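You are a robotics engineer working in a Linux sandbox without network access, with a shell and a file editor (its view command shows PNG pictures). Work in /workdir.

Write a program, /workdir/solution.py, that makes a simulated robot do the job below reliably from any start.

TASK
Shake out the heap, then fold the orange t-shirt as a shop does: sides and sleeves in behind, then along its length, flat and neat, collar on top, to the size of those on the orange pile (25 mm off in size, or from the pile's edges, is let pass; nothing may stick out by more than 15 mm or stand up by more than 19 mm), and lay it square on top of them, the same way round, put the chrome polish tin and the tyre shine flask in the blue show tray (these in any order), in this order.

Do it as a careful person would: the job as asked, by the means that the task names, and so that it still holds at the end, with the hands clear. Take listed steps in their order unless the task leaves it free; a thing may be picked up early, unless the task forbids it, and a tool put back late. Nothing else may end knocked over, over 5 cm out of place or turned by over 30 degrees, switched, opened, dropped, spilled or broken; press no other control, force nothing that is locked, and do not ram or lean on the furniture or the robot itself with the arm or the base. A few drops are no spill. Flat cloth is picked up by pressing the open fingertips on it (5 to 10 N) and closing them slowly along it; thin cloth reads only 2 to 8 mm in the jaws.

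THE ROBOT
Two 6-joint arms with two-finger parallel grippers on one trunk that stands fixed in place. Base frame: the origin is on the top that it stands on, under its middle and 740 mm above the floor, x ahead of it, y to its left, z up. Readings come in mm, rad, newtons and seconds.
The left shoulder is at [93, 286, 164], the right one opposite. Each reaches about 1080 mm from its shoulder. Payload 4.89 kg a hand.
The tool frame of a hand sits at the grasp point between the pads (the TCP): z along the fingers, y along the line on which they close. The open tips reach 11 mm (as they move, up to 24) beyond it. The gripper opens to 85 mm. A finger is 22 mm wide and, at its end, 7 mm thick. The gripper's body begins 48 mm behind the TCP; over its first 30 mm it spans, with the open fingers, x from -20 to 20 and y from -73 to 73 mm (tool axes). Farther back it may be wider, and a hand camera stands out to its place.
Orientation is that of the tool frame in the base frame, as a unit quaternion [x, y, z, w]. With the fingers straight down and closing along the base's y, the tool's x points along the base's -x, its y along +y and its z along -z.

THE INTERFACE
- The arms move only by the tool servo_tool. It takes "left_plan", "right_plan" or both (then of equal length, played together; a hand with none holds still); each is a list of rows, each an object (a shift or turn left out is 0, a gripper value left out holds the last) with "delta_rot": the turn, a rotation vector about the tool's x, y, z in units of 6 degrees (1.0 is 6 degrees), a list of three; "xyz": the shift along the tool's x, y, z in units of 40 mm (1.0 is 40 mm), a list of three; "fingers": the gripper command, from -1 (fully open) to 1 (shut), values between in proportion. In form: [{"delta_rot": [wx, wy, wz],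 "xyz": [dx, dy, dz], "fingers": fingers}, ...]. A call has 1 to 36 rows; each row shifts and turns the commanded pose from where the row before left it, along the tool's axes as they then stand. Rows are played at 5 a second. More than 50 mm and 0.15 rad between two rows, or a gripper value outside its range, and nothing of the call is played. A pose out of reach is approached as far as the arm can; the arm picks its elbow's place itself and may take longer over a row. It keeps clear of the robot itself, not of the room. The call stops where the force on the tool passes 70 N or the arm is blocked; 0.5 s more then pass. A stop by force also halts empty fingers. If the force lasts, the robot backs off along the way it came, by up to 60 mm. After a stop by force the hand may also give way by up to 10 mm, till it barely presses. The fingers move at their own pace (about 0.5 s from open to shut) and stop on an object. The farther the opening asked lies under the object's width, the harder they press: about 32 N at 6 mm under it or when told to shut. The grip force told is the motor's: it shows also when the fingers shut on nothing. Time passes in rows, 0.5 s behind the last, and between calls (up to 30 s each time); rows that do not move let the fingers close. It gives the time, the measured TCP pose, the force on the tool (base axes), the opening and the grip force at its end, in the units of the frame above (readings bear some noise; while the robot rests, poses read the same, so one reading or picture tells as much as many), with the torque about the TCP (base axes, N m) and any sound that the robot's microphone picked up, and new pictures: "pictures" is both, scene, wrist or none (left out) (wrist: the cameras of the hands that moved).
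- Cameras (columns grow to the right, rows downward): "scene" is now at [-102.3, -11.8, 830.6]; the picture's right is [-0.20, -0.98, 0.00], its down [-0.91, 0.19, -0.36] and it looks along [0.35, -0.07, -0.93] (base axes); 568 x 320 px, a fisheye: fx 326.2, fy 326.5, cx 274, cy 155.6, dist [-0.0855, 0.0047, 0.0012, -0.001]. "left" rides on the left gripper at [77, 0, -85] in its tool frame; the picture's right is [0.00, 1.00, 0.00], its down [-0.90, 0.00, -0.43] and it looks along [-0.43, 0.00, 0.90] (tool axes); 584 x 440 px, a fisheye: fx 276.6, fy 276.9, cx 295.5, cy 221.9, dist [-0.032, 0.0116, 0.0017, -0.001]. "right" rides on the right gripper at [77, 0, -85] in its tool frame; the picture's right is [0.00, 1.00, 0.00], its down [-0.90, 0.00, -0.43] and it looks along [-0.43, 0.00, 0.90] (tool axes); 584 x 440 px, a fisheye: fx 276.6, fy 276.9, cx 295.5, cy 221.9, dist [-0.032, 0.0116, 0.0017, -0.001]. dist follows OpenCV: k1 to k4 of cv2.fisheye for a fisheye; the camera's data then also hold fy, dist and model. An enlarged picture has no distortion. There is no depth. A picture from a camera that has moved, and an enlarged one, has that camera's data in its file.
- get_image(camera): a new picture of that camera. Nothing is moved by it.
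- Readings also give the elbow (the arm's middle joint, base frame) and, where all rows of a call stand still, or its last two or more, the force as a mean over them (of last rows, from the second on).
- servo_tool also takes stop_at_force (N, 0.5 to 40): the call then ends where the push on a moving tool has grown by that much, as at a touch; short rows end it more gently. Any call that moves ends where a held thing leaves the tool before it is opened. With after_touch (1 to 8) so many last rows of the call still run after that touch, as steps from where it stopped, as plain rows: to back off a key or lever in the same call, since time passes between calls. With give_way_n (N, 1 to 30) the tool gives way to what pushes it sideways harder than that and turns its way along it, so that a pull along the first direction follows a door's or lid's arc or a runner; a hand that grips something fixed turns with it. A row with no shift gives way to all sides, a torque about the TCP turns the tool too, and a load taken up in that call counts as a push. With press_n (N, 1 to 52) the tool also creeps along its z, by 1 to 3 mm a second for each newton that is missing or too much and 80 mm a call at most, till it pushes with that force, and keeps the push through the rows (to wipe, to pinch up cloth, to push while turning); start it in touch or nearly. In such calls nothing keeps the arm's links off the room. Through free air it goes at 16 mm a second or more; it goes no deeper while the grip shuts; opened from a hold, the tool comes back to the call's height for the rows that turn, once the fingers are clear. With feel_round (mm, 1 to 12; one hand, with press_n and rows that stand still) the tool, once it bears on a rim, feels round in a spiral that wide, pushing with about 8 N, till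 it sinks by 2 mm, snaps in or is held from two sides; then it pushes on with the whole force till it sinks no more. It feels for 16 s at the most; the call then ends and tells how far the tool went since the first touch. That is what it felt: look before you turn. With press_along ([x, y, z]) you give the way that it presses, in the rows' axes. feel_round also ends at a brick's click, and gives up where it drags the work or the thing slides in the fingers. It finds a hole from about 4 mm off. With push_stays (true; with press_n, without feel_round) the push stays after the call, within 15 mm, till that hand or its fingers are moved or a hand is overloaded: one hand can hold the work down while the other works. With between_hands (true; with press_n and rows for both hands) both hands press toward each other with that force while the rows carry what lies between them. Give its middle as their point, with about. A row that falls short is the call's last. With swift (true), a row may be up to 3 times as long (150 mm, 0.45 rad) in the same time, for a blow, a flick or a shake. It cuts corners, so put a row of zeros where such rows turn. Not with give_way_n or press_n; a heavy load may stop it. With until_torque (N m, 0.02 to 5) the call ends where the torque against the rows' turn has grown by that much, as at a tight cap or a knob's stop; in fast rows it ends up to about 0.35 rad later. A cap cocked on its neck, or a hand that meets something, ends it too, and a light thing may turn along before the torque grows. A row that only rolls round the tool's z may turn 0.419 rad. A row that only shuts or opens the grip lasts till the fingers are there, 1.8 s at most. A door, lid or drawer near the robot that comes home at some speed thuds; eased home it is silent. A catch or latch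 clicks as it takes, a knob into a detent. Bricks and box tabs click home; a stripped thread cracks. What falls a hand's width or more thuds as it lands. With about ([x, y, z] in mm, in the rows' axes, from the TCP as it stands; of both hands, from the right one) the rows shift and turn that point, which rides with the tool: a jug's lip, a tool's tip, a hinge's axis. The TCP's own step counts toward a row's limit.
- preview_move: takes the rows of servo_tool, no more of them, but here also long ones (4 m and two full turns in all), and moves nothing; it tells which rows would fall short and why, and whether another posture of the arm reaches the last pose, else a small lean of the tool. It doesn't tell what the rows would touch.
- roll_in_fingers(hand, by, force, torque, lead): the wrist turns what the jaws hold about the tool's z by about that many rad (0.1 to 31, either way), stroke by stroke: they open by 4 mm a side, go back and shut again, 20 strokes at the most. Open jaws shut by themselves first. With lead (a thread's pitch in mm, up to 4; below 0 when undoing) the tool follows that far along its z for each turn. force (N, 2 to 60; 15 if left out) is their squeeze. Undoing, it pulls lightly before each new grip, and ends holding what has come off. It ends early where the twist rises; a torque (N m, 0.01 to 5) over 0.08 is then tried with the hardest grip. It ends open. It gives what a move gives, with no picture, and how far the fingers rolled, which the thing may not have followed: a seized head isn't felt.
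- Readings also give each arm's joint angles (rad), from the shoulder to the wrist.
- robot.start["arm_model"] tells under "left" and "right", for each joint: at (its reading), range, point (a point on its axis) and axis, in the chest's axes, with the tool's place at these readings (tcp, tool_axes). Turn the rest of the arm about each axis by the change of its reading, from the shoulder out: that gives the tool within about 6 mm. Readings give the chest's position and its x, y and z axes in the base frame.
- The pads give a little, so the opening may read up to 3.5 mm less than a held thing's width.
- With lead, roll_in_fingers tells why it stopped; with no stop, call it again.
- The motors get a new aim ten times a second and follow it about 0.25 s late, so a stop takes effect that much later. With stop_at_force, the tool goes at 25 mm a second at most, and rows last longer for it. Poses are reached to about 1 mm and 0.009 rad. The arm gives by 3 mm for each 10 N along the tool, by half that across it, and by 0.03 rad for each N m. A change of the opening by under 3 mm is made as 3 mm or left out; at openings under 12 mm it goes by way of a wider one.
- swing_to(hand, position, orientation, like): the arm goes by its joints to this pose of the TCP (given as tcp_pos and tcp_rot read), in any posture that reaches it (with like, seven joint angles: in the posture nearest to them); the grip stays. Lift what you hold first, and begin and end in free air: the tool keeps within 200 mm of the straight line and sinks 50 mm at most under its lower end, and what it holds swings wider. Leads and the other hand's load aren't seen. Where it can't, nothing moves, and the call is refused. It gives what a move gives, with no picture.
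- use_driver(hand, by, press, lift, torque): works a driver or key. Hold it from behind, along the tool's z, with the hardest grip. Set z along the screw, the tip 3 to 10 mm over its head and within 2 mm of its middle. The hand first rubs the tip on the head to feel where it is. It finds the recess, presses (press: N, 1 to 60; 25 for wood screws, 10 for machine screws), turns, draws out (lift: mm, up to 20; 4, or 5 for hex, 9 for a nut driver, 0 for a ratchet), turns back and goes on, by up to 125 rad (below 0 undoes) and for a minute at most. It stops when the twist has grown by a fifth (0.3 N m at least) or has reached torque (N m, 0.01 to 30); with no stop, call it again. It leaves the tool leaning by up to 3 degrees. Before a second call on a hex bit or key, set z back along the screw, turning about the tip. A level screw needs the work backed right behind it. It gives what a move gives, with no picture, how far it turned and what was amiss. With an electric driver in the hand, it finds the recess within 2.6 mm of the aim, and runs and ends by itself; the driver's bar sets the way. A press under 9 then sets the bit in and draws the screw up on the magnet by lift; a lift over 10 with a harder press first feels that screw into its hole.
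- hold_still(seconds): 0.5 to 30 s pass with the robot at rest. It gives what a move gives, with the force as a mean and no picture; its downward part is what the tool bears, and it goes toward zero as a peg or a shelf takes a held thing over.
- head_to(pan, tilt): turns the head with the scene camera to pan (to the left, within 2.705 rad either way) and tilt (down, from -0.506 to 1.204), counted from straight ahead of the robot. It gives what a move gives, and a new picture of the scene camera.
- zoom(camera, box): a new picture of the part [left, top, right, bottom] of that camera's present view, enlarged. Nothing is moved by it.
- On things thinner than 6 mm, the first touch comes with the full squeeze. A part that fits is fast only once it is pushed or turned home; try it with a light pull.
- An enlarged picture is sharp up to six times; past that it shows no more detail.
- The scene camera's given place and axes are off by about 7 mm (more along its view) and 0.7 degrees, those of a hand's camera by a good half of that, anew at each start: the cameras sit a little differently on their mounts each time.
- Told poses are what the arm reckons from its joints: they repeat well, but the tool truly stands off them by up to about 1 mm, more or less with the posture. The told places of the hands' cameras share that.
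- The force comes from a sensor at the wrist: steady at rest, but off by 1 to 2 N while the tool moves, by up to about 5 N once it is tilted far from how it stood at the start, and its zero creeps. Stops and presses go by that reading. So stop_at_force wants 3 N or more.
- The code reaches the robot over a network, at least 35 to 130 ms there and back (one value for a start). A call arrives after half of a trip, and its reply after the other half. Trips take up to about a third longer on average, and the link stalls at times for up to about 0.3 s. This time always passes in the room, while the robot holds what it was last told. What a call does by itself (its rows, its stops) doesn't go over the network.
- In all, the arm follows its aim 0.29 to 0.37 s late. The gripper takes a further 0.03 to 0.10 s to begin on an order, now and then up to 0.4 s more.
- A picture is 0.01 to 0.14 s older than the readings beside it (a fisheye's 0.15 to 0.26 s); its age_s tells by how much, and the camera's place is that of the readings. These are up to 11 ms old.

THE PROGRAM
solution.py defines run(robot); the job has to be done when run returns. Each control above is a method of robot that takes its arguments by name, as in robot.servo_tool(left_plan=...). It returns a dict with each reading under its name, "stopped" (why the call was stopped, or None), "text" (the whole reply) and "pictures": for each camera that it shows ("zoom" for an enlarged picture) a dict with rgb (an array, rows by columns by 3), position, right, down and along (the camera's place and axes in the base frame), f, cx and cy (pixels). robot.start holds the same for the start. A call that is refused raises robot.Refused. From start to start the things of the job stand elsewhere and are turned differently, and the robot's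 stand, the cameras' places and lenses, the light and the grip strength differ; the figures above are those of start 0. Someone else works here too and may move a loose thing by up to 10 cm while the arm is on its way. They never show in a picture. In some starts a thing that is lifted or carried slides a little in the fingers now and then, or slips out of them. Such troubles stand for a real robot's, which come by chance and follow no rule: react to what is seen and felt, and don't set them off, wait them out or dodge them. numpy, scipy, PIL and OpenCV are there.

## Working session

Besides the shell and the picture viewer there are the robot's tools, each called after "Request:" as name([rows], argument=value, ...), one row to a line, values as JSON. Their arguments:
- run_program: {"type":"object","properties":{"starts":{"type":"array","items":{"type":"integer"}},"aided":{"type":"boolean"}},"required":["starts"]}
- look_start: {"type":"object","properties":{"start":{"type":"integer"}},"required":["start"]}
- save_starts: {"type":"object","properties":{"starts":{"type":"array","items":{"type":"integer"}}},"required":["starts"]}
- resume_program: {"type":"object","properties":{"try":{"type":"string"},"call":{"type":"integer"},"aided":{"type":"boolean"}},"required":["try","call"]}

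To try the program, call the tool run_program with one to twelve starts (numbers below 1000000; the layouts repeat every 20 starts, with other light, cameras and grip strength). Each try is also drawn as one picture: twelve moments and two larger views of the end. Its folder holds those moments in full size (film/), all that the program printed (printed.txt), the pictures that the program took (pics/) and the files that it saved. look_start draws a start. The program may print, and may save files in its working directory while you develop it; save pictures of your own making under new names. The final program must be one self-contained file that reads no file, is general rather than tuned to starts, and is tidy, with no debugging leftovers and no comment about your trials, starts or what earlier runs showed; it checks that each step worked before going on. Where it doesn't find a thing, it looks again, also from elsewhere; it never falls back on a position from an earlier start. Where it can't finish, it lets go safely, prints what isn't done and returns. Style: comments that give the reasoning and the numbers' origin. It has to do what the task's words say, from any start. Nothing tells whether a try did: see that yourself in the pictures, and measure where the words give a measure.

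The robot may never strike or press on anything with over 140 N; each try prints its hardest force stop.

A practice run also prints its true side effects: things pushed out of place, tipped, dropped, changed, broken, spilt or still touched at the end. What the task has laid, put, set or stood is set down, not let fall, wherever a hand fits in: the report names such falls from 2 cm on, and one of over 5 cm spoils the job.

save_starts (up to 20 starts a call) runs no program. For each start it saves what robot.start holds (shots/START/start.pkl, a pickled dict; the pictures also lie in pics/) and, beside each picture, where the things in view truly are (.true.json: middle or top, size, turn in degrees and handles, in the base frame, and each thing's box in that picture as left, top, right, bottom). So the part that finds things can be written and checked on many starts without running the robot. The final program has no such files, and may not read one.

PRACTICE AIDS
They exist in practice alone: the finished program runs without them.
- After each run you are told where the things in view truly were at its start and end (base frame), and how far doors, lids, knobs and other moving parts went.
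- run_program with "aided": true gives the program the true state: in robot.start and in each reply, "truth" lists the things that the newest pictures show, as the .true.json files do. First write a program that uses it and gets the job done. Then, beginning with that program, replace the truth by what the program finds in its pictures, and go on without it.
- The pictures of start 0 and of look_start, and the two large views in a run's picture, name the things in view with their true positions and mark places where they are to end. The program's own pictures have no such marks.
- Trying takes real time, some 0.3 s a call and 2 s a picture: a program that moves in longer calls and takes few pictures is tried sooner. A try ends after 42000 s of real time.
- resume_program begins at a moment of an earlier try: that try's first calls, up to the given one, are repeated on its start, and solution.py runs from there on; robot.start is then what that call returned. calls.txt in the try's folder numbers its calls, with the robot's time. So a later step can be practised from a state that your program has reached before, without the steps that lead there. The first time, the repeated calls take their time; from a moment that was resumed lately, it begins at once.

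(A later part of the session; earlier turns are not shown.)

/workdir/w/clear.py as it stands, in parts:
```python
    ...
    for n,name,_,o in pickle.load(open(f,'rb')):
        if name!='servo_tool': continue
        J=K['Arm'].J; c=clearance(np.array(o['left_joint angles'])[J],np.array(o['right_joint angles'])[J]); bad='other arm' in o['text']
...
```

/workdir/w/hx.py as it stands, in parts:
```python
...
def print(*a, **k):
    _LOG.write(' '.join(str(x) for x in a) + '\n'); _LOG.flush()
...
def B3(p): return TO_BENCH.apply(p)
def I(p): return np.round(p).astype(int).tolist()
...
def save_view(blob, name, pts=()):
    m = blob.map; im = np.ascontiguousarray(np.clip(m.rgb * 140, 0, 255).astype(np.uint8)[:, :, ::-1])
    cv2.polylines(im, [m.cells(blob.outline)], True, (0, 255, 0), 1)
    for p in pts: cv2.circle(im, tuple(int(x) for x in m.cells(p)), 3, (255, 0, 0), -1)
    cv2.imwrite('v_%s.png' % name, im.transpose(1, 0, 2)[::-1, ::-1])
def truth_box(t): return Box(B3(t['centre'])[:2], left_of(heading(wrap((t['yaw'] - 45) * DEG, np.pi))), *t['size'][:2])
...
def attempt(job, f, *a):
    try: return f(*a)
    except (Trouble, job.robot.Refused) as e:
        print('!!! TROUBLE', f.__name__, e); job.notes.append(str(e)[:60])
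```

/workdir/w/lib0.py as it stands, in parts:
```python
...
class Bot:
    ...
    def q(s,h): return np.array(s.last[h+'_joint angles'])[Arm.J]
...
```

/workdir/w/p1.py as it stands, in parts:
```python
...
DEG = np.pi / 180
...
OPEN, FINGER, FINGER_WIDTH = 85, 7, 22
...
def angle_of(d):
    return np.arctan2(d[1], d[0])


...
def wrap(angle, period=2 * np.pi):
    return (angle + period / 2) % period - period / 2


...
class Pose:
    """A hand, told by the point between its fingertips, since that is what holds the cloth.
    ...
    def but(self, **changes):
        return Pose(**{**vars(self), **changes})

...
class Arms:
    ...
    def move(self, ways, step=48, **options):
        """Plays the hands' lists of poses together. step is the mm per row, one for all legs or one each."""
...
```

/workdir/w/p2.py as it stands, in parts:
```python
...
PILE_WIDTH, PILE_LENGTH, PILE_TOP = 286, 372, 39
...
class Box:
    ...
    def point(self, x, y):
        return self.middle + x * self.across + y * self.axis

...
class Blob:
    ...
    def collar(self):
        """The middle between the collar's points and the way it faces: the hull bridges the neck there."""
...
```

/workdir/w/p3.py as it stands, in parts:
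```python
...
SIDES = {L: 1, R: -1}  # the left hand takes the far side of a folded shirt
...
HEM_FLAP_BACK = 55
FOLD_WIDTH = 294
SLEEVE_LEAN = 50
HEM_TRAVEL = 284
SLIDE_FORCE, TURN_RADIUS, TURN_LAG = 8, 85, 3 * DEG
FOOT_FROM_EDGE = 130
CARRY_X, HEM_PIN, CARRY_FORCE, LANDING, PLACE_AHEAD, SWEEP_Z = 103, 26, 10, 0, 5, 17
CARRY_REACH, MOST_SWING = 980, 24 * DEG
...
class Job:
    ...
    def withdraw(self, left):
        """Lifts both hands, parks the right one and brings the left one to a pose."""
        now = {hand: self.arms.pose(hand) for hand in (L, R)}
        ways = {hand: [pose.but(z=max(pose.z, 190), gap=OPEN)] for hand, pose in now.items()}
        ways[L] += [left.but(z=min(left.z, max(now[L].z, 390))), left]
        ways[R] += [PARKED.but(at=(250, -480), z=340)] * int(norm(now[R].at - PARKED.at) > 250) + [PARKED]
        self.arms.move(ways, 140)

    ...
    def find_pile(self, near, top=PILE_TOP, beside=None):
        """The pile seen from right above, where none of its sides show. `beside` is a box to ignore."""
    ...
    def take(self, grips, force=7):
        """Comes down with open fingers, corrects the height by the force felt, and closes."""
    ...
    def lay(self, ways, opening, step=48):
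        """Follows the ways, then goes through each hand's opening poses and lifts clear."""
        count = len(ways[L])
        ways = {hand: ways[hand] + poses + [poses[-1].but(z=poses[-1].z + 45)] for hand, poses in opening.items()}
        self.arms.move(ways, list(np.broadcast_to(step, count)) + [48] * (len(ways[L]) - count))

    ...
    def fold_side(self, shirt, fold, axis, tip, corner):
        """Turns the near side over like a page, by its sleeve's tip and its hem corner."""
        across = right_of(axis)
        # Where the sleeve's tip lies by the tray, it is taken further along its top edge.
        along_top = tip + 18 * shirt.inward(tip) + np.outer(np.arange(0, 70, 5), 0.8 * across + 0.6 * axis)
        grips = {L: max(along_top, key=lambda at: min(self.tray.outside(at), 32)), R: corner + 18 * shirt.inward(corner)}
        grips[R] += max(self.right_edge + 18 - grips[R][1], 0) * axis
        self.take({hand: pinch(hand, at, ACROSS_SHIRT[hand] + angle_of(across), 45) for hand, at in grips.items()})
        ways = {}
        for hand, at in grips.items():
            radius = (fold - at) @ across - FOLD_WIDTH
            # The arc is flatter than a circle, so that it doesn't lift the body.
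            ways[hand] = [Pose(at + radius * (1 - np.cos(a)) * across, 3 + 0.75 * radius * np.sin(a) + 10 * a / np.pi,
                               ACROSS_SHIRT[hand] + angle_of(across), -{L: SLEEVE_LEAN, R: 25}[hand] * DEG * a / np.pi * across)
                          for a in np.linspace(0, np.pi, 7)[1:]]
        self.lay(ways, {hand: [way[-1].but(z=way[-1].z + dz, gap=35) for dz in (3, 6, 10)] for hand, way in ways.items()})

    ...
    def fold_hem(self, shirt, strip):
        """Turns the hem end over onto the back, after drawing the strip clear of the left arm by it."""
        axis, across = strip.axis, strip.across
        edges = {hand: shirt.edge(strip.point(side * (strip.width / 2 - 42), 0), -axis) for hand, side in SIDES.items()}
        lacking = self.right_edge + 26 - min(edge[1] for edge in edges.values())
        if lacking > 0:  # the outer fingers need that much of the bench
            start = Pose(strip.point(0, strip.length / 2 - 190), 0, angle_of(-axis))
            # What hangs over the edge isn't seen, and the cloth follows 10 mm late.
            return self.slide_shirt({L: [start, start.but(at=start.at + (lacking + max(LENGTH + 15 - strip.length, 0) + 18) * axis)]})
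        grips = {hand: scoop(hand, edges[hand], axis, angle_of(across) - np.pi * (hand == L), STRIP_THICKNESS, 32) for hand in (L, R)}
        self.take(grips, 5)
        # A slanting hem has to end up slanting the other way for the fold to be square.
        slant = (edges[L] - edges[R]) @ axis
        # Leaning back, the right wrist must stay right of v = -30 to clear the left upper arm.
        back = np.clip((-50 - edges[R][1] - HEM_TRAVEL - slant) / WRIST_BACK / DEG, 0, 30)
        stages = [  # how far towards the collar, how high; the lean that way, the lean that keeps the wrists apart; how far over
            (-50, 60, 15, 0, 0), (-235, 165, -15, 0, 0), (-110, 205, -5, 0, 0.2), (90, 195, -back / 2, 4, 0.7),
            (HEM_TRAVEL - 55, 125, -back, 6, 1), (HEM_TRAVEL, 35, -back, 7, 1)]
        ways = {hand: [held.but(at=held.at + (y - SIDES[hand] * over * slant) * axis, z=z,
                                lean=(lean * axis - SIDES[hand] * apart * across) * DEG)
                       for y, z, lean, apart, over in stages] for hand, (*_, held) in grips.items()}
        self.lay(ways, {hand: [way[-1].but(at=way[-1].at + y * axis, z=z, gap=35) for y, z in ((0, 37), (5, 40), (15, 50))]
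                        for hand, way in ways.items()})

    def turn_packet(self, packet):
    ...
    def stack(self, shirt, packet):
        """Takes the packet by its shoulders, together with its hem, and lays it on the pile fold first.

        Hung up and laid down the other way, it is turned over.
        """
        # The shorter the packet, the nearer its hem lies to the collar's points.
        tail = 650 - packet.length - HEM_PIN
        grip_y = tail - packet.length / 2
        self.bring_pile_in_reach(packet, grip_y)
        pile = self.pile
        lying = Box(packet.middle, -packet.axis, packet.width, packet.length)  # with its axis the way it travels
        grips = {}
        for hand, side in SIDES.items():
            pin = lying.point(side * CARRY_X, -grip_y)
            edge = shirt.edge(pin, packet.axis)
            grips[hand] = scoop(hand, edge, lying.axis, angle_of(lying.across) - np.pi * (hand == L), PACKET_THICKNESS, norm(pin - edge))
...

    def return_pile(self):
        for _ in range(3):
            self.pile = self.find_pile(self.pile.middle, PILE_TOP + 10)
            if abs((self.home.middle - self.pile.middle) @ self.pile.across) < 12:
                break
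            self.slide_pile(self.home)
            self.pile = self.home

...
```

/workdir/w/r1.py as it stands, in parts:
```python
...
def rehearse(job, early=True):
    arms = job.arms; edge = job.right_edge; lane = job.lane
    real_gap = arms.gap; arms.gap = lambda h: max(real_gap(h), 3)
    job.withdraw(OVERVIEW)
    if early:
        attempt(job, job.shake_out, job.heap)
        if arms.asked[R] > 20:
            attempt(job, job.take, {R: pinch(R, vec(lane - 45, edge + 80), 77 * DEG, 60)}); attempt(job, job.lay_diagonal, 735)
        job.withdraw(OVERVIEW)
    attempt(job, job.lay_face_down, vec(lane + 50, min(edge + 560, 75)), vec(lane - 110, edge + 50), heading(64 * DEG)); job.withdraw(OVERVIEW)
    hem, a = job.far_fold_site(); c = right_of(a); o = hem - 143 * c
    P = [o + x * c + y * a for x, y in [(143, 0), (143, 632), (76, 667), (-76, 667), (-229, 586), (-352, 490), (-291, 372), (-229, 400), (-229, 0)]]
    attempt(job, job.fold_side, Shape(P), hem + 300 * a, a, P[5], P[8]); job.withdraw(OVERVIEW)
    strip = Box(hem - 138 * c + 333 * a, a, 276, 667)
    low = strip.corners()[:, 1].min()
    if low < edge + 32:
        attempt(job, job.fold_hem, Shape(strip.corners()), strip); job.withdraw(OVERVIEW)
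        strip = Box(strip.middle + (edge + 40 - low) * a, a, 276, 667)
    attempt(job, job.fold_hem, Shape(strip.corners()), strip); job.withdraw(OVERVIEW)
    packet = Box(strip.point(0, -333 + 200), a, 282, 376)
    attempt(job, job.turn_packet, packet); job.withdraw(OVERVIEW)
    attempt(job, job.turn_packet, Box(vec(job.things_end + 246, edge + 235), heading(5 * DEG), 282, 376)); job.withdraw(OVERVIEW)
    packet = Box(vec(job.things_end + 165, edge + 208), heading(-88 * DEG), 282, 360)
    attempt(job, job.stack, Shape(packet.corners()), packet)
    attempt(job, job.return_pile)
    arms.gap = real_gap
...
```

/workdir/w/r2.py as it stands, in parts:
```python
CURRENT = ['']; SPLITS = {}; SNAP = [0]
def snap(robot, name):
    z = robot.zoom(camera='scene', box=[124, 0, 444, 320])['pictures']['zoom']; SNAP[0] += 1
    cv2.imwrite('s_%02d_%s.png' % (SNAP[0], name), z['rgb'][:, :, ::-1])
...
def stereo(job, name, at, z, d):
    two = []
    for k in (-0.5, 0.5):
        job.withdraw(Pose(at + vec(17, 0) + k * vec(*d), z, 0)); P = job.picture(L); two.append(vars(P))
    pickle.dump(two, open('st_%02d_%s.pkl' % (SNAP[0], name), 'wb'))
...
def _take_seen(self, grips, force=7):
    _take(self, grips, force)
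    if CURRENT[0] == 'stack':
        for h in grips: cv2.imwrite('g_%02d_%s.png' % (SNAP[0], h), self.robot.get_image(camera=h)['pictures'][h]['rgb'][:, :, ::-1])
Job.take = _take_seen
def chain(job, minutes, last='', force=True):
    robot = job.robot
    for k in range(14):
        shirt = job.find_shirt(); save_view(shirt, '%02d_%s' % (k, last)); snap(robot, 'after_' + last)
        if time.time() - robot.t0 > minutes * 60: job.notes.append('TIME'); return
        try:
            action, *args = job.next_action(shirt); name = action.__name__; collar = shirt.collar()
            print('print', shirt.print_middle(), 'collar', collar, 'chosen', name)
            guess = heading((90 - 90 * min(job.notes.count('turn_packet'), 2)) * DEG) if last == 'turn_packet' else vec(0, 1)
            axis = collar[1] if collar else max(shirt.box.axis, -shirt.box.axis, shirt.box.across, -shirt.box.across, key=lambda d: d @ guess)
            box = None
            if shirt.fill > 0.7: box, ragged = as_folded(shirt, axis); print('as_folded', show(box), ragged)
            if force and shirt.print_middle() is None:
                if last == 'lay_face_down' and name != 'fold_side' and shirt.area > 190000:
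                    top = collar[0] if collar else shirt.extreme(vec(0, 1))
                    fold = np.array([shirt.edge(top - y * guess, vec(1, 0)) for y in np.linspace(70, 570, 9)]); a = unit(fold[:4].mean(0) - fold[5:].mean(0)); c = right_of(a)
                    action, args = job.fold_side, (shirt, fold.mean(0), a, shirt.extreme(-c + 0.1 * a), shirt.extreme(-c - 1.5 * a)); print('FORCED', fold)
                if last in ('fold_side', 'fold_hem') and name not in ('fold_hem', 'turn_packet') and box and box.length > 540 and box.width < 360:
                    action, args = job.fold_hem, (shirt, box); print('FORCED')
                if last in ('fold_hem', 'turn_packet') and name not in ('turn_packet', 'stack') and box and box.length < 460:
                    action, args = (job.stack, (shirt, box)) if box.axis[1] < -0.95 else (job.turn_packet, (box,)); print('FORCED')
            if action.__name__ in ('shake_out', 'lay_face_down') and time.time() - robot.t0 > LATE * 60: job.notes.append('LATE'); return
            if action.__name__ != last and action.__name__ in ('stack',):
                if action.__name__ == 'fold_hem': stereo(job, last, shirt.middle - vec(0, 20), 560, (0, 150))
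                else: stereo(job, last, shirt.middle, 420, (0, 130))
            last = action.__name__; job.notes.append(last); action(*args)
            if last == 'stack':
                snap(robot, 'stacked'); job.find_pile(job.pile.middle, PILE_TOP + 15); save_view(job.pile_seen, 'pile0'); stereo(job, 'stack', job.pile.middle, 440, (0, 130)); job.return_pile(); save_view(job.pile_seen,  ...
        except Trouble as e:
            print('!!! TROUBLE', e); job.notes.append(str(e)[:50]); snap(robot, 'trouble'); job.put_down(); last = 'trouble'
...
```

```bash
cd /workdir; cp w/p3.py w/p3_014.py; python3 - <<'E'
s=open('w/p3.py').read()
def rep(a,b):
    global s
    assert s.count(a)==1,(s.count(a),a); s=s.replace(a,b)
rep("FOLD_WIDTH = 294\n","FOLD_WIDTH = 291\nTIP_UP = 8\n")
rep("HEM_TRAVEL = 284\n","HEM_TRAVEL, HEM_INSET, HEM_FORCE = 262, 48, 7\n")
rep("= 103, 26, 10, 0, 5, 17","= 108, 30, 10, 12, 5, 17")
rep("Pose(at + radius * (1 - np.cos(a)) * across, 3 +","Pose(at + (1 - np.cos(a)) * (radius * across + TIP_UP / 2 * (hand == L) * axis), 3 +")
rep("""STRIP_THICKNESS, 32) for hand in (L, R)}
        self.take(grips, 5)""","""STRIP_THICKNESS, HEM_INSET) for hand in (L, R)}
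        self.take(grips, HEM_FORCE)""")
rep("(-50, 60, 15, 0, 0), (-235, 165, -15, 0, 0), (-110,","(-50, 60, 15, 0, 0), *[(-235, 165, -15, 0, 0)] * 3, (-110,")
rep("""        self.lay(ways, {hand: [way[-1].but(at=way[-1].at + y * axis, z=z, gap=35) for y, z in ((0, 37), (5, 40), (15, 50))]
                        for hand, way in ways.items()})
""","""        if HEM_INSET < 40:
            return self.lay(ways, {hand: [way[-1].but(at=way[-1].at + y * axis, z=z, gap=35) for y, z in ((0, 37), (5, 40), (15, 50))]
                                   for hand, way in ways.items()})
        # Opened, the hands go on, so that the rear fingers stroke the hem flat while the front ones pass over the collar.
        opening = [(0, 30, -back / 2, None), (10, 26, -back / 6, 35), (22, 27, 4, 55), (26, 27, 8, 55), (HEM_INSET + 35, 25, 10, 55)]
        self.lay(ways, {hand: [way[-1].but(at=way[-1].at + y * axis, z=z, gap=gap, lean=(lean * axis - SIDES[hand] * 7 * across) * DEG)
                               for y, z, lean, gap in opening] for hand, way in ways.items()})
""")
rep("""        tail = 650 - packet.length - HEM_PIN
""","""        bare = 2 * packet.length - 662
        tail = packet.length - bare - np.clip(OPEN + 19 - bare, 16, HEM_PIN)
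""")
rep("""    def return_pile(self):""","""    def stroke_flat(self):
        pile = self.pile
        profile = ((45, 60), (60, 19), (130, 15), (165, 8), (205, 7), (205, 55))
        way = [Pose(pile.point(x, y), PILE_TOP + z, angle_of(pile.across), gap=0) for x in (0, -CARRY_X, CARRY_X) for y, z in profile]
        self.arms.move({L: [way[0].but(z=160)]}, 120)
        self.arms.move({L: way}, [48, 30, 35, 35, 40, 48] * 3)

    def pat(self, spots, gap=0, depth=6):
        pile = self.pile
        for x, y in spots:
            down = Pose(pile.point(x, y), PILE_TOP + depth, angle_of(pile.across), gap=gap)
            self.arms.move({L: [down.but(z=PILE_TOP + z) for z in (70, 40)] + [down, down]}, [100, 48, 25, 25])
            self.arms.move({L: [down.but(z=PILE_TOP + 70)]})

    def return_pile(self):""")
open('w/p3.py','w').write(s)
s=open('w/r2.py').read()
rep("    if CURRENT[0] == 'stack':\n        for h in grips","    if CURRENT[0] in ('stack', 'fold_hem'):\n        for h in grips")
rep("""snap(robot, 'stacked'); job.find_pile(job.pile.middle, PILE_TOP + 15); save_view(job.pile_seen, 'pile0'); stereo(job, 'stack', job.pile.middle, 440, (0, 130)); job.return_pile()""","""finish(job); job.return_pile()""")
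rep("def chain(","""def tell(job, name):
    T = job.robot.T; t = T.get('orange t-shirt')
    if not t: return
    p = truth_box(T['folded orange t-shirt']); f = lambda q: I([(B3(q)[:2] - p.middle) @ p.across, (B3(q)[:2] - p.middle) @ p.axis, q[2] - 39])
    print('@@', name, 'top', t['top_z'] - 39, 'centre', f(t['centre']), 'corners', sorted(map(f, t['corners']), key=lambda c: (c[1] > 0, c[0])), 'neck', f(t['neck']), 'own', [f(q) for q in t['own_corners']], 'pile err', I(job.pile.middle - p.middle), '%.1f' % (wrap(angle_of(job.pile.axis) - angle_of(p.axis)) / DEG))
def finish(job):
    def look(name): SNAP[0] += 1; stereo(job, 'stack' + name, job.pile.middle, 440, (0, 130)); tell(job, name)
    look('A'); job.stroke_flat(); look('B')
    for k in PATS:
        job.pat(*{'peak': ([(-100, -140), (100, -140)],), 'open': ([(-108, -122), (108, -122)], 70), 'corner': ([(-120, -162), (120, -162)],),
                  'mid': ([(-108, 0), (0, -20), (108, 0)], 85, 9), 'hard': ([(-105, -150), (105, -150)], 0, 1)}[k]); job.robot.hold_still(seconds=0.5); tell(job, k)
    look('C')
def chain(""")
open('w/r2.py','w').write(s)
open('w/v15.py','w').write('''SPLITS.update({})
REHEARSE = []; MINUTES = 85; LATE = 45; PATS = ['peak', 'corner', 'mid']
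VARIANTS = {2: dict(HEM_INSET=32, HEM_TRAVEL=296, HEM_FORCE=5, PATS=['open', 'peak', 'mid']), 4: dict(PATS=['corner', 'peak', 'mid']), 5: dict(TIP_UP=16, PATS=['hard', 'open', 'mid']),
            8: dict(HEM_INSET=58, HEM_TRAVEL=242), 11: dict(HEM_INSET=58, HEM_TRAVEL=242, TIP_UP=16, PATS=['open', 'corner', 'mid']), 12: dict(HEM_INSET=42, HEM_TRAVEL=275, TIP_UP=0, PATS=['mid', 'peak', 'hard'])}
''')
s=open('w/r1.py').read()
rep("    attempt(job, job.return_pile)","    attempt(job, job.stroke_flat); attempt(job, job.pat, [(-100, -140), (100, -140)]); attempt(job, job.return_pile)")
open('w/r1.py','w').write(s)
E
python3 w/dry.py 1 0 3 17 18 7; grep -E 'START|IKFAIL|JUMP|CLOSE|TROUBLE|Error' /tmp/dry/log.txt | head -40; cat w/p1.py w/p2.py w/p3.py w/hx.py w/r1.py w/r2.py w/v15.py > solution.py; python3 -c "import solution"
```

```text
START 1
   CLOSE -85 w2 grip row 25 of 36
   CLOSE 62 w1 w2 row 4 of 7
   CLOSE 44 w1 w2 row 2 of 9
   CLOSE 50 w1 w1 row 1 of 2
   CLOSE 48 upper w2 row 5 of 6
   CLOSE 48 upper w2 row 0 of 2
   CLOSE 58 upper w2 row 1 of 8
START 0
   CLOSE -89 w2 grip row 22 of 36
   CLOSE 71 w1 w2 row 3 of 7
   CLOSE 34 w1 w1 row 7 of 9
   CLOSE 34 w1 w1 row 1 of 2
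   CLOSE 42 w1 w1 row 0 of 7
   CLOSE 64 upper w2 row 0 of 2
   CLOSE 75 upper w2 row 1 of 9
START 3
   JUMP left 3 [ 0.3  0.1 -0.2 -0.1  0.   0.7]
   JUMP left 4 [ 0.3  0.1 -0.2 -0.1 -0.   0.7]
   CLOSE -62 grip grip row 25 of 36
START 17
   CLOSE 74 w2 w2 row 9 of 9
   CLOSE -85 w2 grip row 24 of 36
   CLOSE 64 w1 w2 row 3 of 7
   CLOSE 38 w1 w1 row 6 of 9
   CLOSE 38 w1 w1 row 1 of 2
   CLOSE 41 w1 w1 row 0 of 7
   CLOSE 57 upper w2 row 0 of 2
   CLOSE 68 upper w2 row 1 of 8
START 18
   CLOSE -74 w2 w2 row 22 of 36
   CLOSE 50 w1 w1 row 8 of 9
   CLOSE 50 w1 w1 row 0 of 2
   CLOSE 64 upper w2 row 5 of 6
   CLOSE 64 upper w2 row 0 of 2
   CLOSE 72 upper w2 row 1 of 9
START 7
   CLOSE 73 upper w1 row 32 of 36
   CLOSE -73 w2 w3 row 23 of 36
   CLOSE 38 w1 w1 row 8 of 9
```

```bash
cd /workdir; awk '/START 1$/{f=1} /START 0/{f=0} f' /tmp/dry/log.txt | sed -e 's/servo_tool/s/; s/  */ /g; s/\.[0-9]\([] ,]\)/\1/g' | awk '/== fold_hem/{f=1} f' | head -60 | cut -c1-150; cat w/clear.py
```

```text
== fold_hem (<Shape object at 0x7fefe5a6e850>, Box([ 562. -122.] 0.0deg 276x667)) min 0.0
 13 s 10 wall 0 t=32 | L [ 658. -445 57] y-180 l5 w70 g0 F[ 0 -0 -0] | R [ 466. -445 57] y0 l5 w70 g0 F[-0 -0 -0] 
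 14 s 2 wall 0 t=33 | L [ 658. -445 2] y-180 l5 w70 g0 F[ 0 -0 -0] | R [ 466. -445 2] y0 l5 w70 g0 F[-0 -0 -0] 
 15 s 7 wall 0 t=35 | L [ 658. -413 1] y-180 l26 w3 g0 F[ 0 -0 -0] | R [ 466. -413 1] y0 l26 w3 g0 F[-0 -0 -0] 
 16 s 33 wall 0 t=42 | L [658. -68 70. ] y-179 l12 w55 g0 F[ 0 -0 -0] | R [466. -68 70. ] y0 l12 w55 g0 F[-0 -0 -0] 
 17 s 11 wall 0 t=45 | L [ 460. -130. 620.] y0 l0 w85 g0 F[ 0 -0 -0] | R [ 60. -480. 390.] y45 l0 w85 g0 F[-0 -0 -0] 
== turn_packet (Box([ 562. -255.] 0.0deg 282x376)) min 0.0
== slide_shirt (((P, P, P, P, P, P, P, P), (P, P, P, P, P, P, P, P))) min 0.0
 18 s 8 wall 0 t=47 | L [ 554 -188 12] y-85 l9 w3 g0 F[ 0 -0 -0] | R [ 569 -357 12] y94 l9 w3 g0 F[-0 -0 -0] 
 19 s 3 wall 0 t=48 | L [ 554 -188 12] y-85 l9 w3 g0 F[ 0 -0 -0] | R [ 569 -357 12] y94 l9 w3 g0 F[-0 -0 -0] 
 20 s 15 wall 0 t=52 | L [ 587 -247. 12] y-178 l10 w3 g0 F[ 0 -0 -0] | R [ 418 -253. 12] y2 l10 w3 g0 F[-0 -0 -0] 
 21 s 2 wall 0 t=53 | L [ 587 -247. 69] y-178 l9 w3 g0 F[ 0 -0 -0] | R [ 418 -253. 69] y2 l9 w3 g0 F[-0 -0 -0] 
 22 s 11 wall 0 t=56 | L [ 460. -130. 620.] y0 l0 w85 g0 F[ 0 -0 -0] | R [ 60. -480. 390.] y45 l0 w85 g0 F[-0 -0 -0] 
== turn_packet (Box([ 521. -260.] -85.0deg 282x376)) min 0.0
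== slide_shirt (((P, P, P, P, P, P, P, P, P), (P, P, P, P, P, P, P, P, P))) min 0.0
 23 s 8 wall 0 t=58 | L [ 492. -177 12] y-82 l9 w3 g0 F[ 0 -0 -0] | R [ 514 -345 12] y97 l9 w3 g0 F[-0 -0 -0] 
 24 s 3 wall 0 t=59 | L [ 492. -177 12] y-82 l9 w3 g0 F[ 0 -0 -0] | R [ 514 -345 12] y97 l9 w3 g0 F[-0 -0 -0] 
 25 s 22 wall 0 t=64 | L [ 525. -269 12] y179 l10 w3 g0 F[ 0 -0 -0] | R [ 355. -268 12] y0 l10 w3 g0 F[-0 -0 -0] 
 26 s 2 wall 0 t=65 | L [ 525. -269 69] y179 l10 w3 g0 F[ 0 -0 -0] | R [ 355. -268 69] y0 l10 w3 g0 F[-0 -0 -0] 
 27 s 11 wall 0 t=68 | L [ 460. -130. 620.] y0 l0 w85 g0 F[ 0 -0 -0] | R [ 60. -480. 390.] y45 l0 w85 g0 F[-0 -0 -0] 
== stack (<Shape object at 0x7fefe5a6e850>, Box([ 440. -287.] -178.0deg 282x360)) min 0.0
 28 s 6 wall 0 t=70 | L [938. 4. 440.] y0 l0 w85 g0 F[ 0 -0 -0] | R [ 60. -480. 390.] y45 l0 w85 g0 F[-0 -0 -0] 
== slide_pile (Box([746. -56.] 23.9deg 286x372)) min 0.0
 29 s 5 wall 0 t=71 | L [1090 61 80. ] y13 l0 w85 g0 F[ 0 -0 -0] 
 30 s 24 wall 0 t=77 | L [902 29 90. ] y23 l0 w85 g0 F[ 0 -0 -0] 
 31 s 4 wall 0 t=78 | L [763. -56. 440.] y0 l0 w85 g0 F[ 0 -0 -0] | R [ 60. -480. 390.] y45 l0 w85 g0 F[-0 -0 -0] 
 32 s 10 wall 0 t=81 | L [ 552 -420 59] y-177 l6 w85 g0 F[ 0 -0 -0] | R [ 336 -428 59] y2 l6 w85 g0 F[-0 -0 -0] 
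 33 s 2 wall 0 t=82 | L [ 552 -420 4] y-178 l6 w85 g0 F[ 0 -0 -0] | R [ 336 -428 4] y2 l6 w85 g0 F[-0 -0 -0] 
 34 s 7 wall 0 t=84 | L [ 551 -382 1] y-178 l26 w3 g0 F[ 0 -0 -0] | R [ 335 -390 1] y2 l26 w3 g0 F[-0 -0 -0] 
 35 s 36 wall 0 t=92 | L [800 87 54. ] y-156 l11 w40 g0 F[ 0 -0 -0] | R [603 -0. 54. ] y23 l11 w40 g0 F[-0 -0 -0] 
 36 s 7 wall 0 t=94 | L [753. 195 116] y-156 l20 w75 g0 F[ 0 -0 -0] | R [555 107 116] y23 l20 w75 g0 F[-0 -0 -0] 
 37 s 9 wall 0 t=96 | L [727 -14 159] y23 l0 w3 g0 F[ 0 -0 -0] 
 CLOSE -85 w2 grip row 25 of 36
 38 s 36 wall 0 t=104 | L [811 63 56] y23 l0 w3 g0 F[ 0 -0 -0] 
 CLOSE 62 w1 w2 row 4 of 7
 39 s 7 wall 0 t=106 | L [761 175 93] y23 l0 w3 g0 F[ 0 -0 -0] 
 CLOSE 44 w1 w2 row 2 of 9
 40 s 9 wall 0 t=108 | L [ 711 -224 44] y23 l0 w3 g0 F[ 0 -0 -0] 
 CLOSE 50 w1 w1 row 1 of 2
 41 s 2 wall 0 t=109 | L [ 711 -224 108] y23 l0 w3 g0 F[ 0 -0 -0] 
 CLOSE 48 upper w2 row 5 of 6
 42 s 6 wall 0 t=111 | L [ 894 -143 44] y23 l0 w3 g0 F[ 0 -0 -0] 
 CLOSE 48 upper w2 row 0 of 2
 43 s 2 wall 0 t=112 | L [ 894 -143 108] y23 l0 w3 g0 F[ 0 -0 -0] 
== return_pile () min 0.0
 CLOSE 58 upper w2 row 1 of 8
 44 s 8 wall 0 t=114 | L [763. -56. 440.] y0 l0 w85 g0 F[ 0 -0 -0] | R [ 60. -480. 390.] y45 l0 w85 g0 F[-0 -0 -0] 
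== slide_pile (Box([921. 4.] 14.0deg 286x372)) min 0.0
 45 s 5 wall 0 t=116 | L [ 577 -114 80. ] y23 l19 w85 g0 F[ 0 -0 -0] 
 46 s 24 wall 0 t=121 | L [744 -24 90. ] y14 l19 w85 g0 F[ 0 -0 -0] 
 47 s 5 wall 0 t=123 | L [938. 4. 440.] y0 l0 w85 g0 F[ 0 -0 -0] | R [ 60. -480. 390.] y45 l0 w85 g0 F[-0 -0 -0] 
import sys,pickle,os,glob,numpy as np
from scipy.spatial.transform import Rotation as Rot
os.makedirs('/tmp/dry',exist_ok=True); os.chdir('/tmp/dry')
K={}; exec(open('/workdir/w/lib0.py').read().replace("'log.txt'","'x.txt'"),K)
st0=pickle.load(open('/workdir/shots/0/start.pkl','rb'))
ARM={h:K['Arm'](st0['arm_model'][h],np.array(st0['chest position'])) for h in('left','right')}
NAMES=['upper','elbow','fore','w1','w2','w3','grip']; RAD=np.array([55,60,42,45,45,45,45.])
def segs(h,q):
    t,A,p,a=ARM[h].fk(q); n=a[1]*np.sign((p[0]-p[1])@a[1]); e=p[2]+131*n; fl=t-A[:,2]*140
    return [(p[1],p[2]),(p[2],e),(e,p[3]),(p[3],p[4]),(p[4],p[5]),(p[5],fl),(fl,t-A[:,2]*50)]
def clearance(ql,qr):
    s=np.linspace(0,1,15)[:,None]; A=np.array([a+(b-a)*s for a,b in segs('left',ql)]); B=np.array([a+(b-a)*s for a,b in segs('right',qr)])
    d=np.linalg.norm(A[:,None,:,None]-B[None,:,None],axis=-1).min((2,3))-RAD[:,None]-RAD[None]; i,j=np.unravel_index(d.argmin(),d.shape)
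    return d[i,j],NAMES[i],NAMES[j]
if __name__=='__main__':
  for f in sorted(glob.glob('/workdir/runs/01[01]_*/log.pkl')):
    for n,name,_,o in pickle.load(open(f,'rb')):
        if name!='servo_tool': continue
        J=K['Arm'].J; c=clearance(np.array(o['left_joint angles'])[J],np.array(o['right_joint angles'])[J]); bad='other arm' in o['text']
        if bad or c[0]<75: print(f.split('/')[3],n,'%.0f %s %s'%c,'BAD' if bad else '')
```

```bash
cd /workdir; python3 - <<'E'
s=open('w/p3.py').read()
a="        self.arms.move({L: [way[0].but(z=160)]}, 120)\n"
assert a in s
s=s.replace(a,"        self.withdraw(way[0].but(z=190))\n")
open('w/p3.py','w').write(s)
E
python3 w/dry.py 1 0 3 17 18 7; grep -E 'START|IKFAIL|JUMP|CLOSE|TROUBLE|Error' /tmp/dry/log.txt | head -40; cat w/p1.py w/p2.py w/p3.py w/hx.py w/r1.py w/r2.py w/v15.py > solution.py; python3 -c "import solution"
```

```text
START 1
START 0
START 3
   JUMP left 3 [ 0.3  0.1 -0.2 -0.1  0.   0.7]
   JUMP left 4 [ 0.3  0.1 -0.2 -0.1 -0.   0.7]
START 17
START 18
START 7
   CLOSE 73 upper w1 row 32 of 36
```

Request:
run_program(starts=[22,24,25,28,31,32], aided=true)

```text
start 22: the program ran to its end; ended at 328 s after 191 calls; force stops 0; side effects: none; picture: runs/015_start22/film.png
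truly, at the start (base frame, mm): orange t-shirt middle [590.0, 262.0, 44.0], its own corners (two of the hem, then the upper outer ends) [[518.0, 323.0, 4.0], [611.0, 268.0, 2.0], [444.0, 230.0, 12.0], [583.0, 353.0, 1.0]], the middle of its top edge [645.0, 162.0, 5.0], 12% lying open; chrome polish tin middle [373.0, -91.0, 28.0], turned -140.0 degrees; meet tray top [221.0, 37.0, 4.0], turned 14.0 degrees; tyre shine flask middle [431.0, -160.0, 62.0], turned -140.0 degrees; polish board middle [402.0, -125.0, 5.0], turned -140.0 degrees
truly, at the end (base frame, mm): orange t-shirt middle [671.0, 603.0, 53.0], its own corners (two of the hem, then the upper outer ends) [[512.0, 666.0, 48.0], [600.0, 770.0, 50.0], [641.0, 579.0, 45.0], [699.0, 625.0, 62.0]], the middle of its top edge [580.0, 747.0, 47.0], 26% lying open; chrome polish tin middle [232.0, 0.0, 22.0], turned -139.0 degrees; meet tray top [221.0, 37.0, 4.0], turned 14.0 degrees; tyre shine flask middle [214.0, 75.0, 56.0], turned -165.0 degrees; polish board middle [402.0, -125.0, 5.0], turned -140.0 degrees
['shake_out', 'lay_face_down', 'fold_side', 'fold_hem', 'turn_packet', 'turn_packet', 'stack']

start 24: the program ran to its end; ended at 257 s after 155 calls; force stops 1, the hardest at 70 N; side effects: meet pile was pushed out of place; picture: runs/015_start24/film.png
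truly, at the start (base frame, mm): orange t-shirt middle [590.0, 262.0, 44.0], its own corners (two of the hem, then the upper outer ends) [[518.0, 323.0, 4.0], [611.0, 268.0, 2.0], [444.0, 230.0, 12.0], [583.0, 353.0, 1.0]], the middle of its top edge [645.0, 162.0, 5.0], 12% lying open; chrome polish tin middle [372.0, -215.0, 28.0], turned 3.0 degrees; meet tray top [223.0, 66.0, 4.0], turned 29.0 degrees; tyre shine flask middle [367.0, -125.0, 62.0], turned 3.0 degrees; polish board middle [369.0, -170.0, 5.0], turned 3.0 degrees
truly, at the end (base frame, mm): orange t-shirt middle [642.0, 630.0, 54.0], its own corners (two of the hem, then the upper outer ends) [[509.0, 663.0, 58.0], [594.0, 727.0, 58.0], [663.0, 645.0, 44.0], [691.0, 597.0, 55.0]], the middle of its top edge [495.0, 725.0, 40.0], 26% lying open; chrome polish tin middle [372.0, -215.0, 28.0], turned 3.0 degrees; meet tray top [223.0, 66.0, 4.0], turned 29.0 degrees; tyre shine flask middle [367.0, -125.0, 62.0], turned 3.0 degrees; polish board middle [369.0, -170.0, 5.0], turned 3.0 degrees
['shake_out', 'lay_face_down', 'fold_side', 'fold_hem', 'turn_packet', 'turn_packet', 'stack', 'a move was stopped: stopped in row 24 (left hand):', 'CRASH']

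start 25: the program ran to its end; ended at 349 s after 196 calls; force stops 0; side effects: none; picture: runs/015_start25/film.png
truly, at the start (base frame, mm): orange t-shirt middle [590.0, 262.0, 44.0], its own corners (two of the hem, then the upper outer ends) [[518.0, 323.0, 4.0], [611.0, 268.0, 2.0], [444.0, 230.0, 12.0], [583.0, 353.0, 1.0]], the middle of its top edge [645.0, 162.0, 5.0], 12% lying open; chrome polish tin middle [451.0, -154.0, 28.0], turned 103.0 degrees; meet tray top [237.0, 10.0, 4.0], turned 59.0 degrees; tyre shine flask middle [363.0, -175.0, 62.0], turned 103.0 degrees; polish board middle [407.0, -164.0, 5.0], turned 103.0 degrees
truly, at the end (base frame, mm): orange t-shirt middle [670.0, 671.0, 59.0], its own corners (two of the hem, then the upper outer ends) [[539.0, 521.0, 60.0], [562.0, 766.0, 53.0], [624.0, 640.0, 62.0], [675.0, 706.0, 59.0]], the middle of its top edge [568.0, 820.0, 54.0], 23% lying open; chrome polish tin middle [271.0, -11.0, 22.0], turned 104.0 degrees; meet tray top [237.0, 10.0, 4.0], turned 59.0 degrees; tyre shine flask middle [207.0, 29.0, 56.0], turned 58.0 degrees; polish board middle [407.0, -164.0, 5.0], turned 103.0 degrees
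['shake_out', 'lay_face_down', 'fold_side', 'fold_hem', 'turn_packet', 'turn_packet', 'stack']

start 28: the program ran to its end; ended at 364 s after 211 calls; force stops 0; side effects: none; picture: runs/015_start28/film.png
truly, at the start (base frame, mm): orange t-shirt middle [590.0, 262.0, 44.0], its own corners (two of the hem, then the upper outer ends) [[518.0, 323.0, 4.0], [611.0, 268.0, 2.0], [444.0, 230.0, 12.0], [583.0, 353.0, 1.0]], the middle of its top edge [645.0, 162.0, 5.0], 12% lying open; chrome polish tin middle [383.0, -77.0, 28.0], turned -162.0 degrees; meet tray top [257.0, 59.0, 4.0], turned 40.0 degrees; tyre shine flask middle [410.0, -162.0, 62.0], turned -162.0 degrees; polish board middle [397.0, -119.0, 5.0], turned -162.0 degrees; blue show tray middle [257.0, 59.0, 15.0], turned 40.0 degrees
truly, at the end (base frame, mm): orange t-shirt middle [662.0, 585.0, 54.0], its own corners (two of the hem, then the upper outer ends) [[553.0, 656.0, 50.0], [569.0, 712.0, 48.0], [626.0, 568.0, 44.0], [710.0, 578.0, 63.0]], the middle of its top edge [553.0, 707.0, 56.0], 25% lying open; chrome polish tin middle [282.0, 29.0, 22.0], turned -163.0 degrees; meet tray top [257.0, 59.0, 4.0], turned 40.0 degrees; tyre shine flask middle [233.0, 88.0, 56.0], turned -141.0 degrees; polish board middle [397.0, -119.0, 5.0], turned -162.0 degrees
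['shake_out', 'lay_face_down', 'fold_side', 'fold_hem', 'turn_packet', 'turn_packet', 'stack']

start 31: the program ran to its end; ended at 351 s after 206 calls; force stops 0; side effects: none; picture: runs/015_start31/film.png
truly, at the start (base frame, mm): orange t-shirt middle [590.0, 262.0, 44.0], its own corners (two of the hem, then the upper outer ends) [[518.0, 323.0, 4.0], [611.0, 268.0, 2.0], [444.0, 230.0, 12.0], [583.0, 353.0, 1.0]], the middle of its top edge [645.0, 162.0, 5.0], 12% lying open; chrome polish tin middle [476.0, -60.0, 28.0], turned 135.0 degrees; meet tray top [247.0, 82.0, 4.0], turned 19.0 degrees; tyre shine flask middle [412.0, -124.0, 62.0], turned 135.0 degrees; polish board middle [444.0, -92.0, 5.0], turned 135.0 degrees; folded orange t-shirt middle [667.0, 630.0, 29.0], turned 43.0 degrees; folded orange t-shirt middle [675.0, 630.0, 10.0], turned 40.0 degrees
truly, at the end (base frame, mm): orange t-shirt middle [664.0, 617.0, 54.0], its own corners (two of the hem, then the upper outer ends) [[613.0, 661.0, 51.0], [641.0, 768.0, 48.0], [665.0, 619.0, 47.0], [682.0, 598.0, 64.0]], the middle of its top edge [564.0, 739.0, 41.0], 27% lying open; chrome polish tin middle [260.0, 45.0, 22.0], turned 134.0 degrees; meet tray top [247.0, 82.0, 4.0], turned 19.0 degrees; tyre shine flask middle [235.0, 118.0, 56.0], turned -161.0 degrees
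['shake_out', 'lay_face_down', 'fold_side', 'fold_hem', 'fold_hem', 'turn_packet', 'turn_packet', 'stack']

start 32: the program ran to its end; ended at 325 s after 191 calls; force stops 0; side effects: none; picture: runs/015_start32/film.png
truly, at the start (base frame, mm): orange t-shirt middle [590.0, 262.0, 44.0], its own corners (two of the hem, then the upper outer ends) [[518.0, 323.0, 4.0], [611.0, 268.0, 2.0], [444.0, 230.0, 12.0], [583.0, 353.0, 1.0]], the middle of its top edge [645.0, 162.0, 5.0], 12% lying open; chrome polish tin middle [332.0, -179.0, 28.0], turned -45.0 degrees; meet tray top [225.0, 51.0, 4.0], turned 62.0 degrees; tyre shine flask middle [395.0, -115.0, 62.0], turned -45.0 degrees; polish board middle [364.0, -147.0, 5.0], turned -45.0 degrees
truly, at the end (base frame, mm): orange t-shirt middle [642.0, 597.0, 53.0], its own corners (two of the hem, then the upper outer ends) [[589.0, 651.0, 48.0], [579.0, 774.0, 47.0], [594.0, 577.0, 55.0], [659.0, 596.0, 56.0]], the middle of its top edge [543.0, 744.0, 43.0], 27% lying open; chrome polish tin middle [255.0, 34.0, 22.0], turned -45.0 degrees; meet tray top [225.0, 51.0, 4.0], turned 62.0 degrees; tyre shine flask middle [188.0, 70.0, 56.0], turned -118.0 degrees; polish board middle [363.0, -147.0, 5.0], turned -45.0 degrees
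['shake_out', 'lay_face_down', 'fold_side', 'fold_hem', 'turn_packet', 'turn_packet', 'stack']
```

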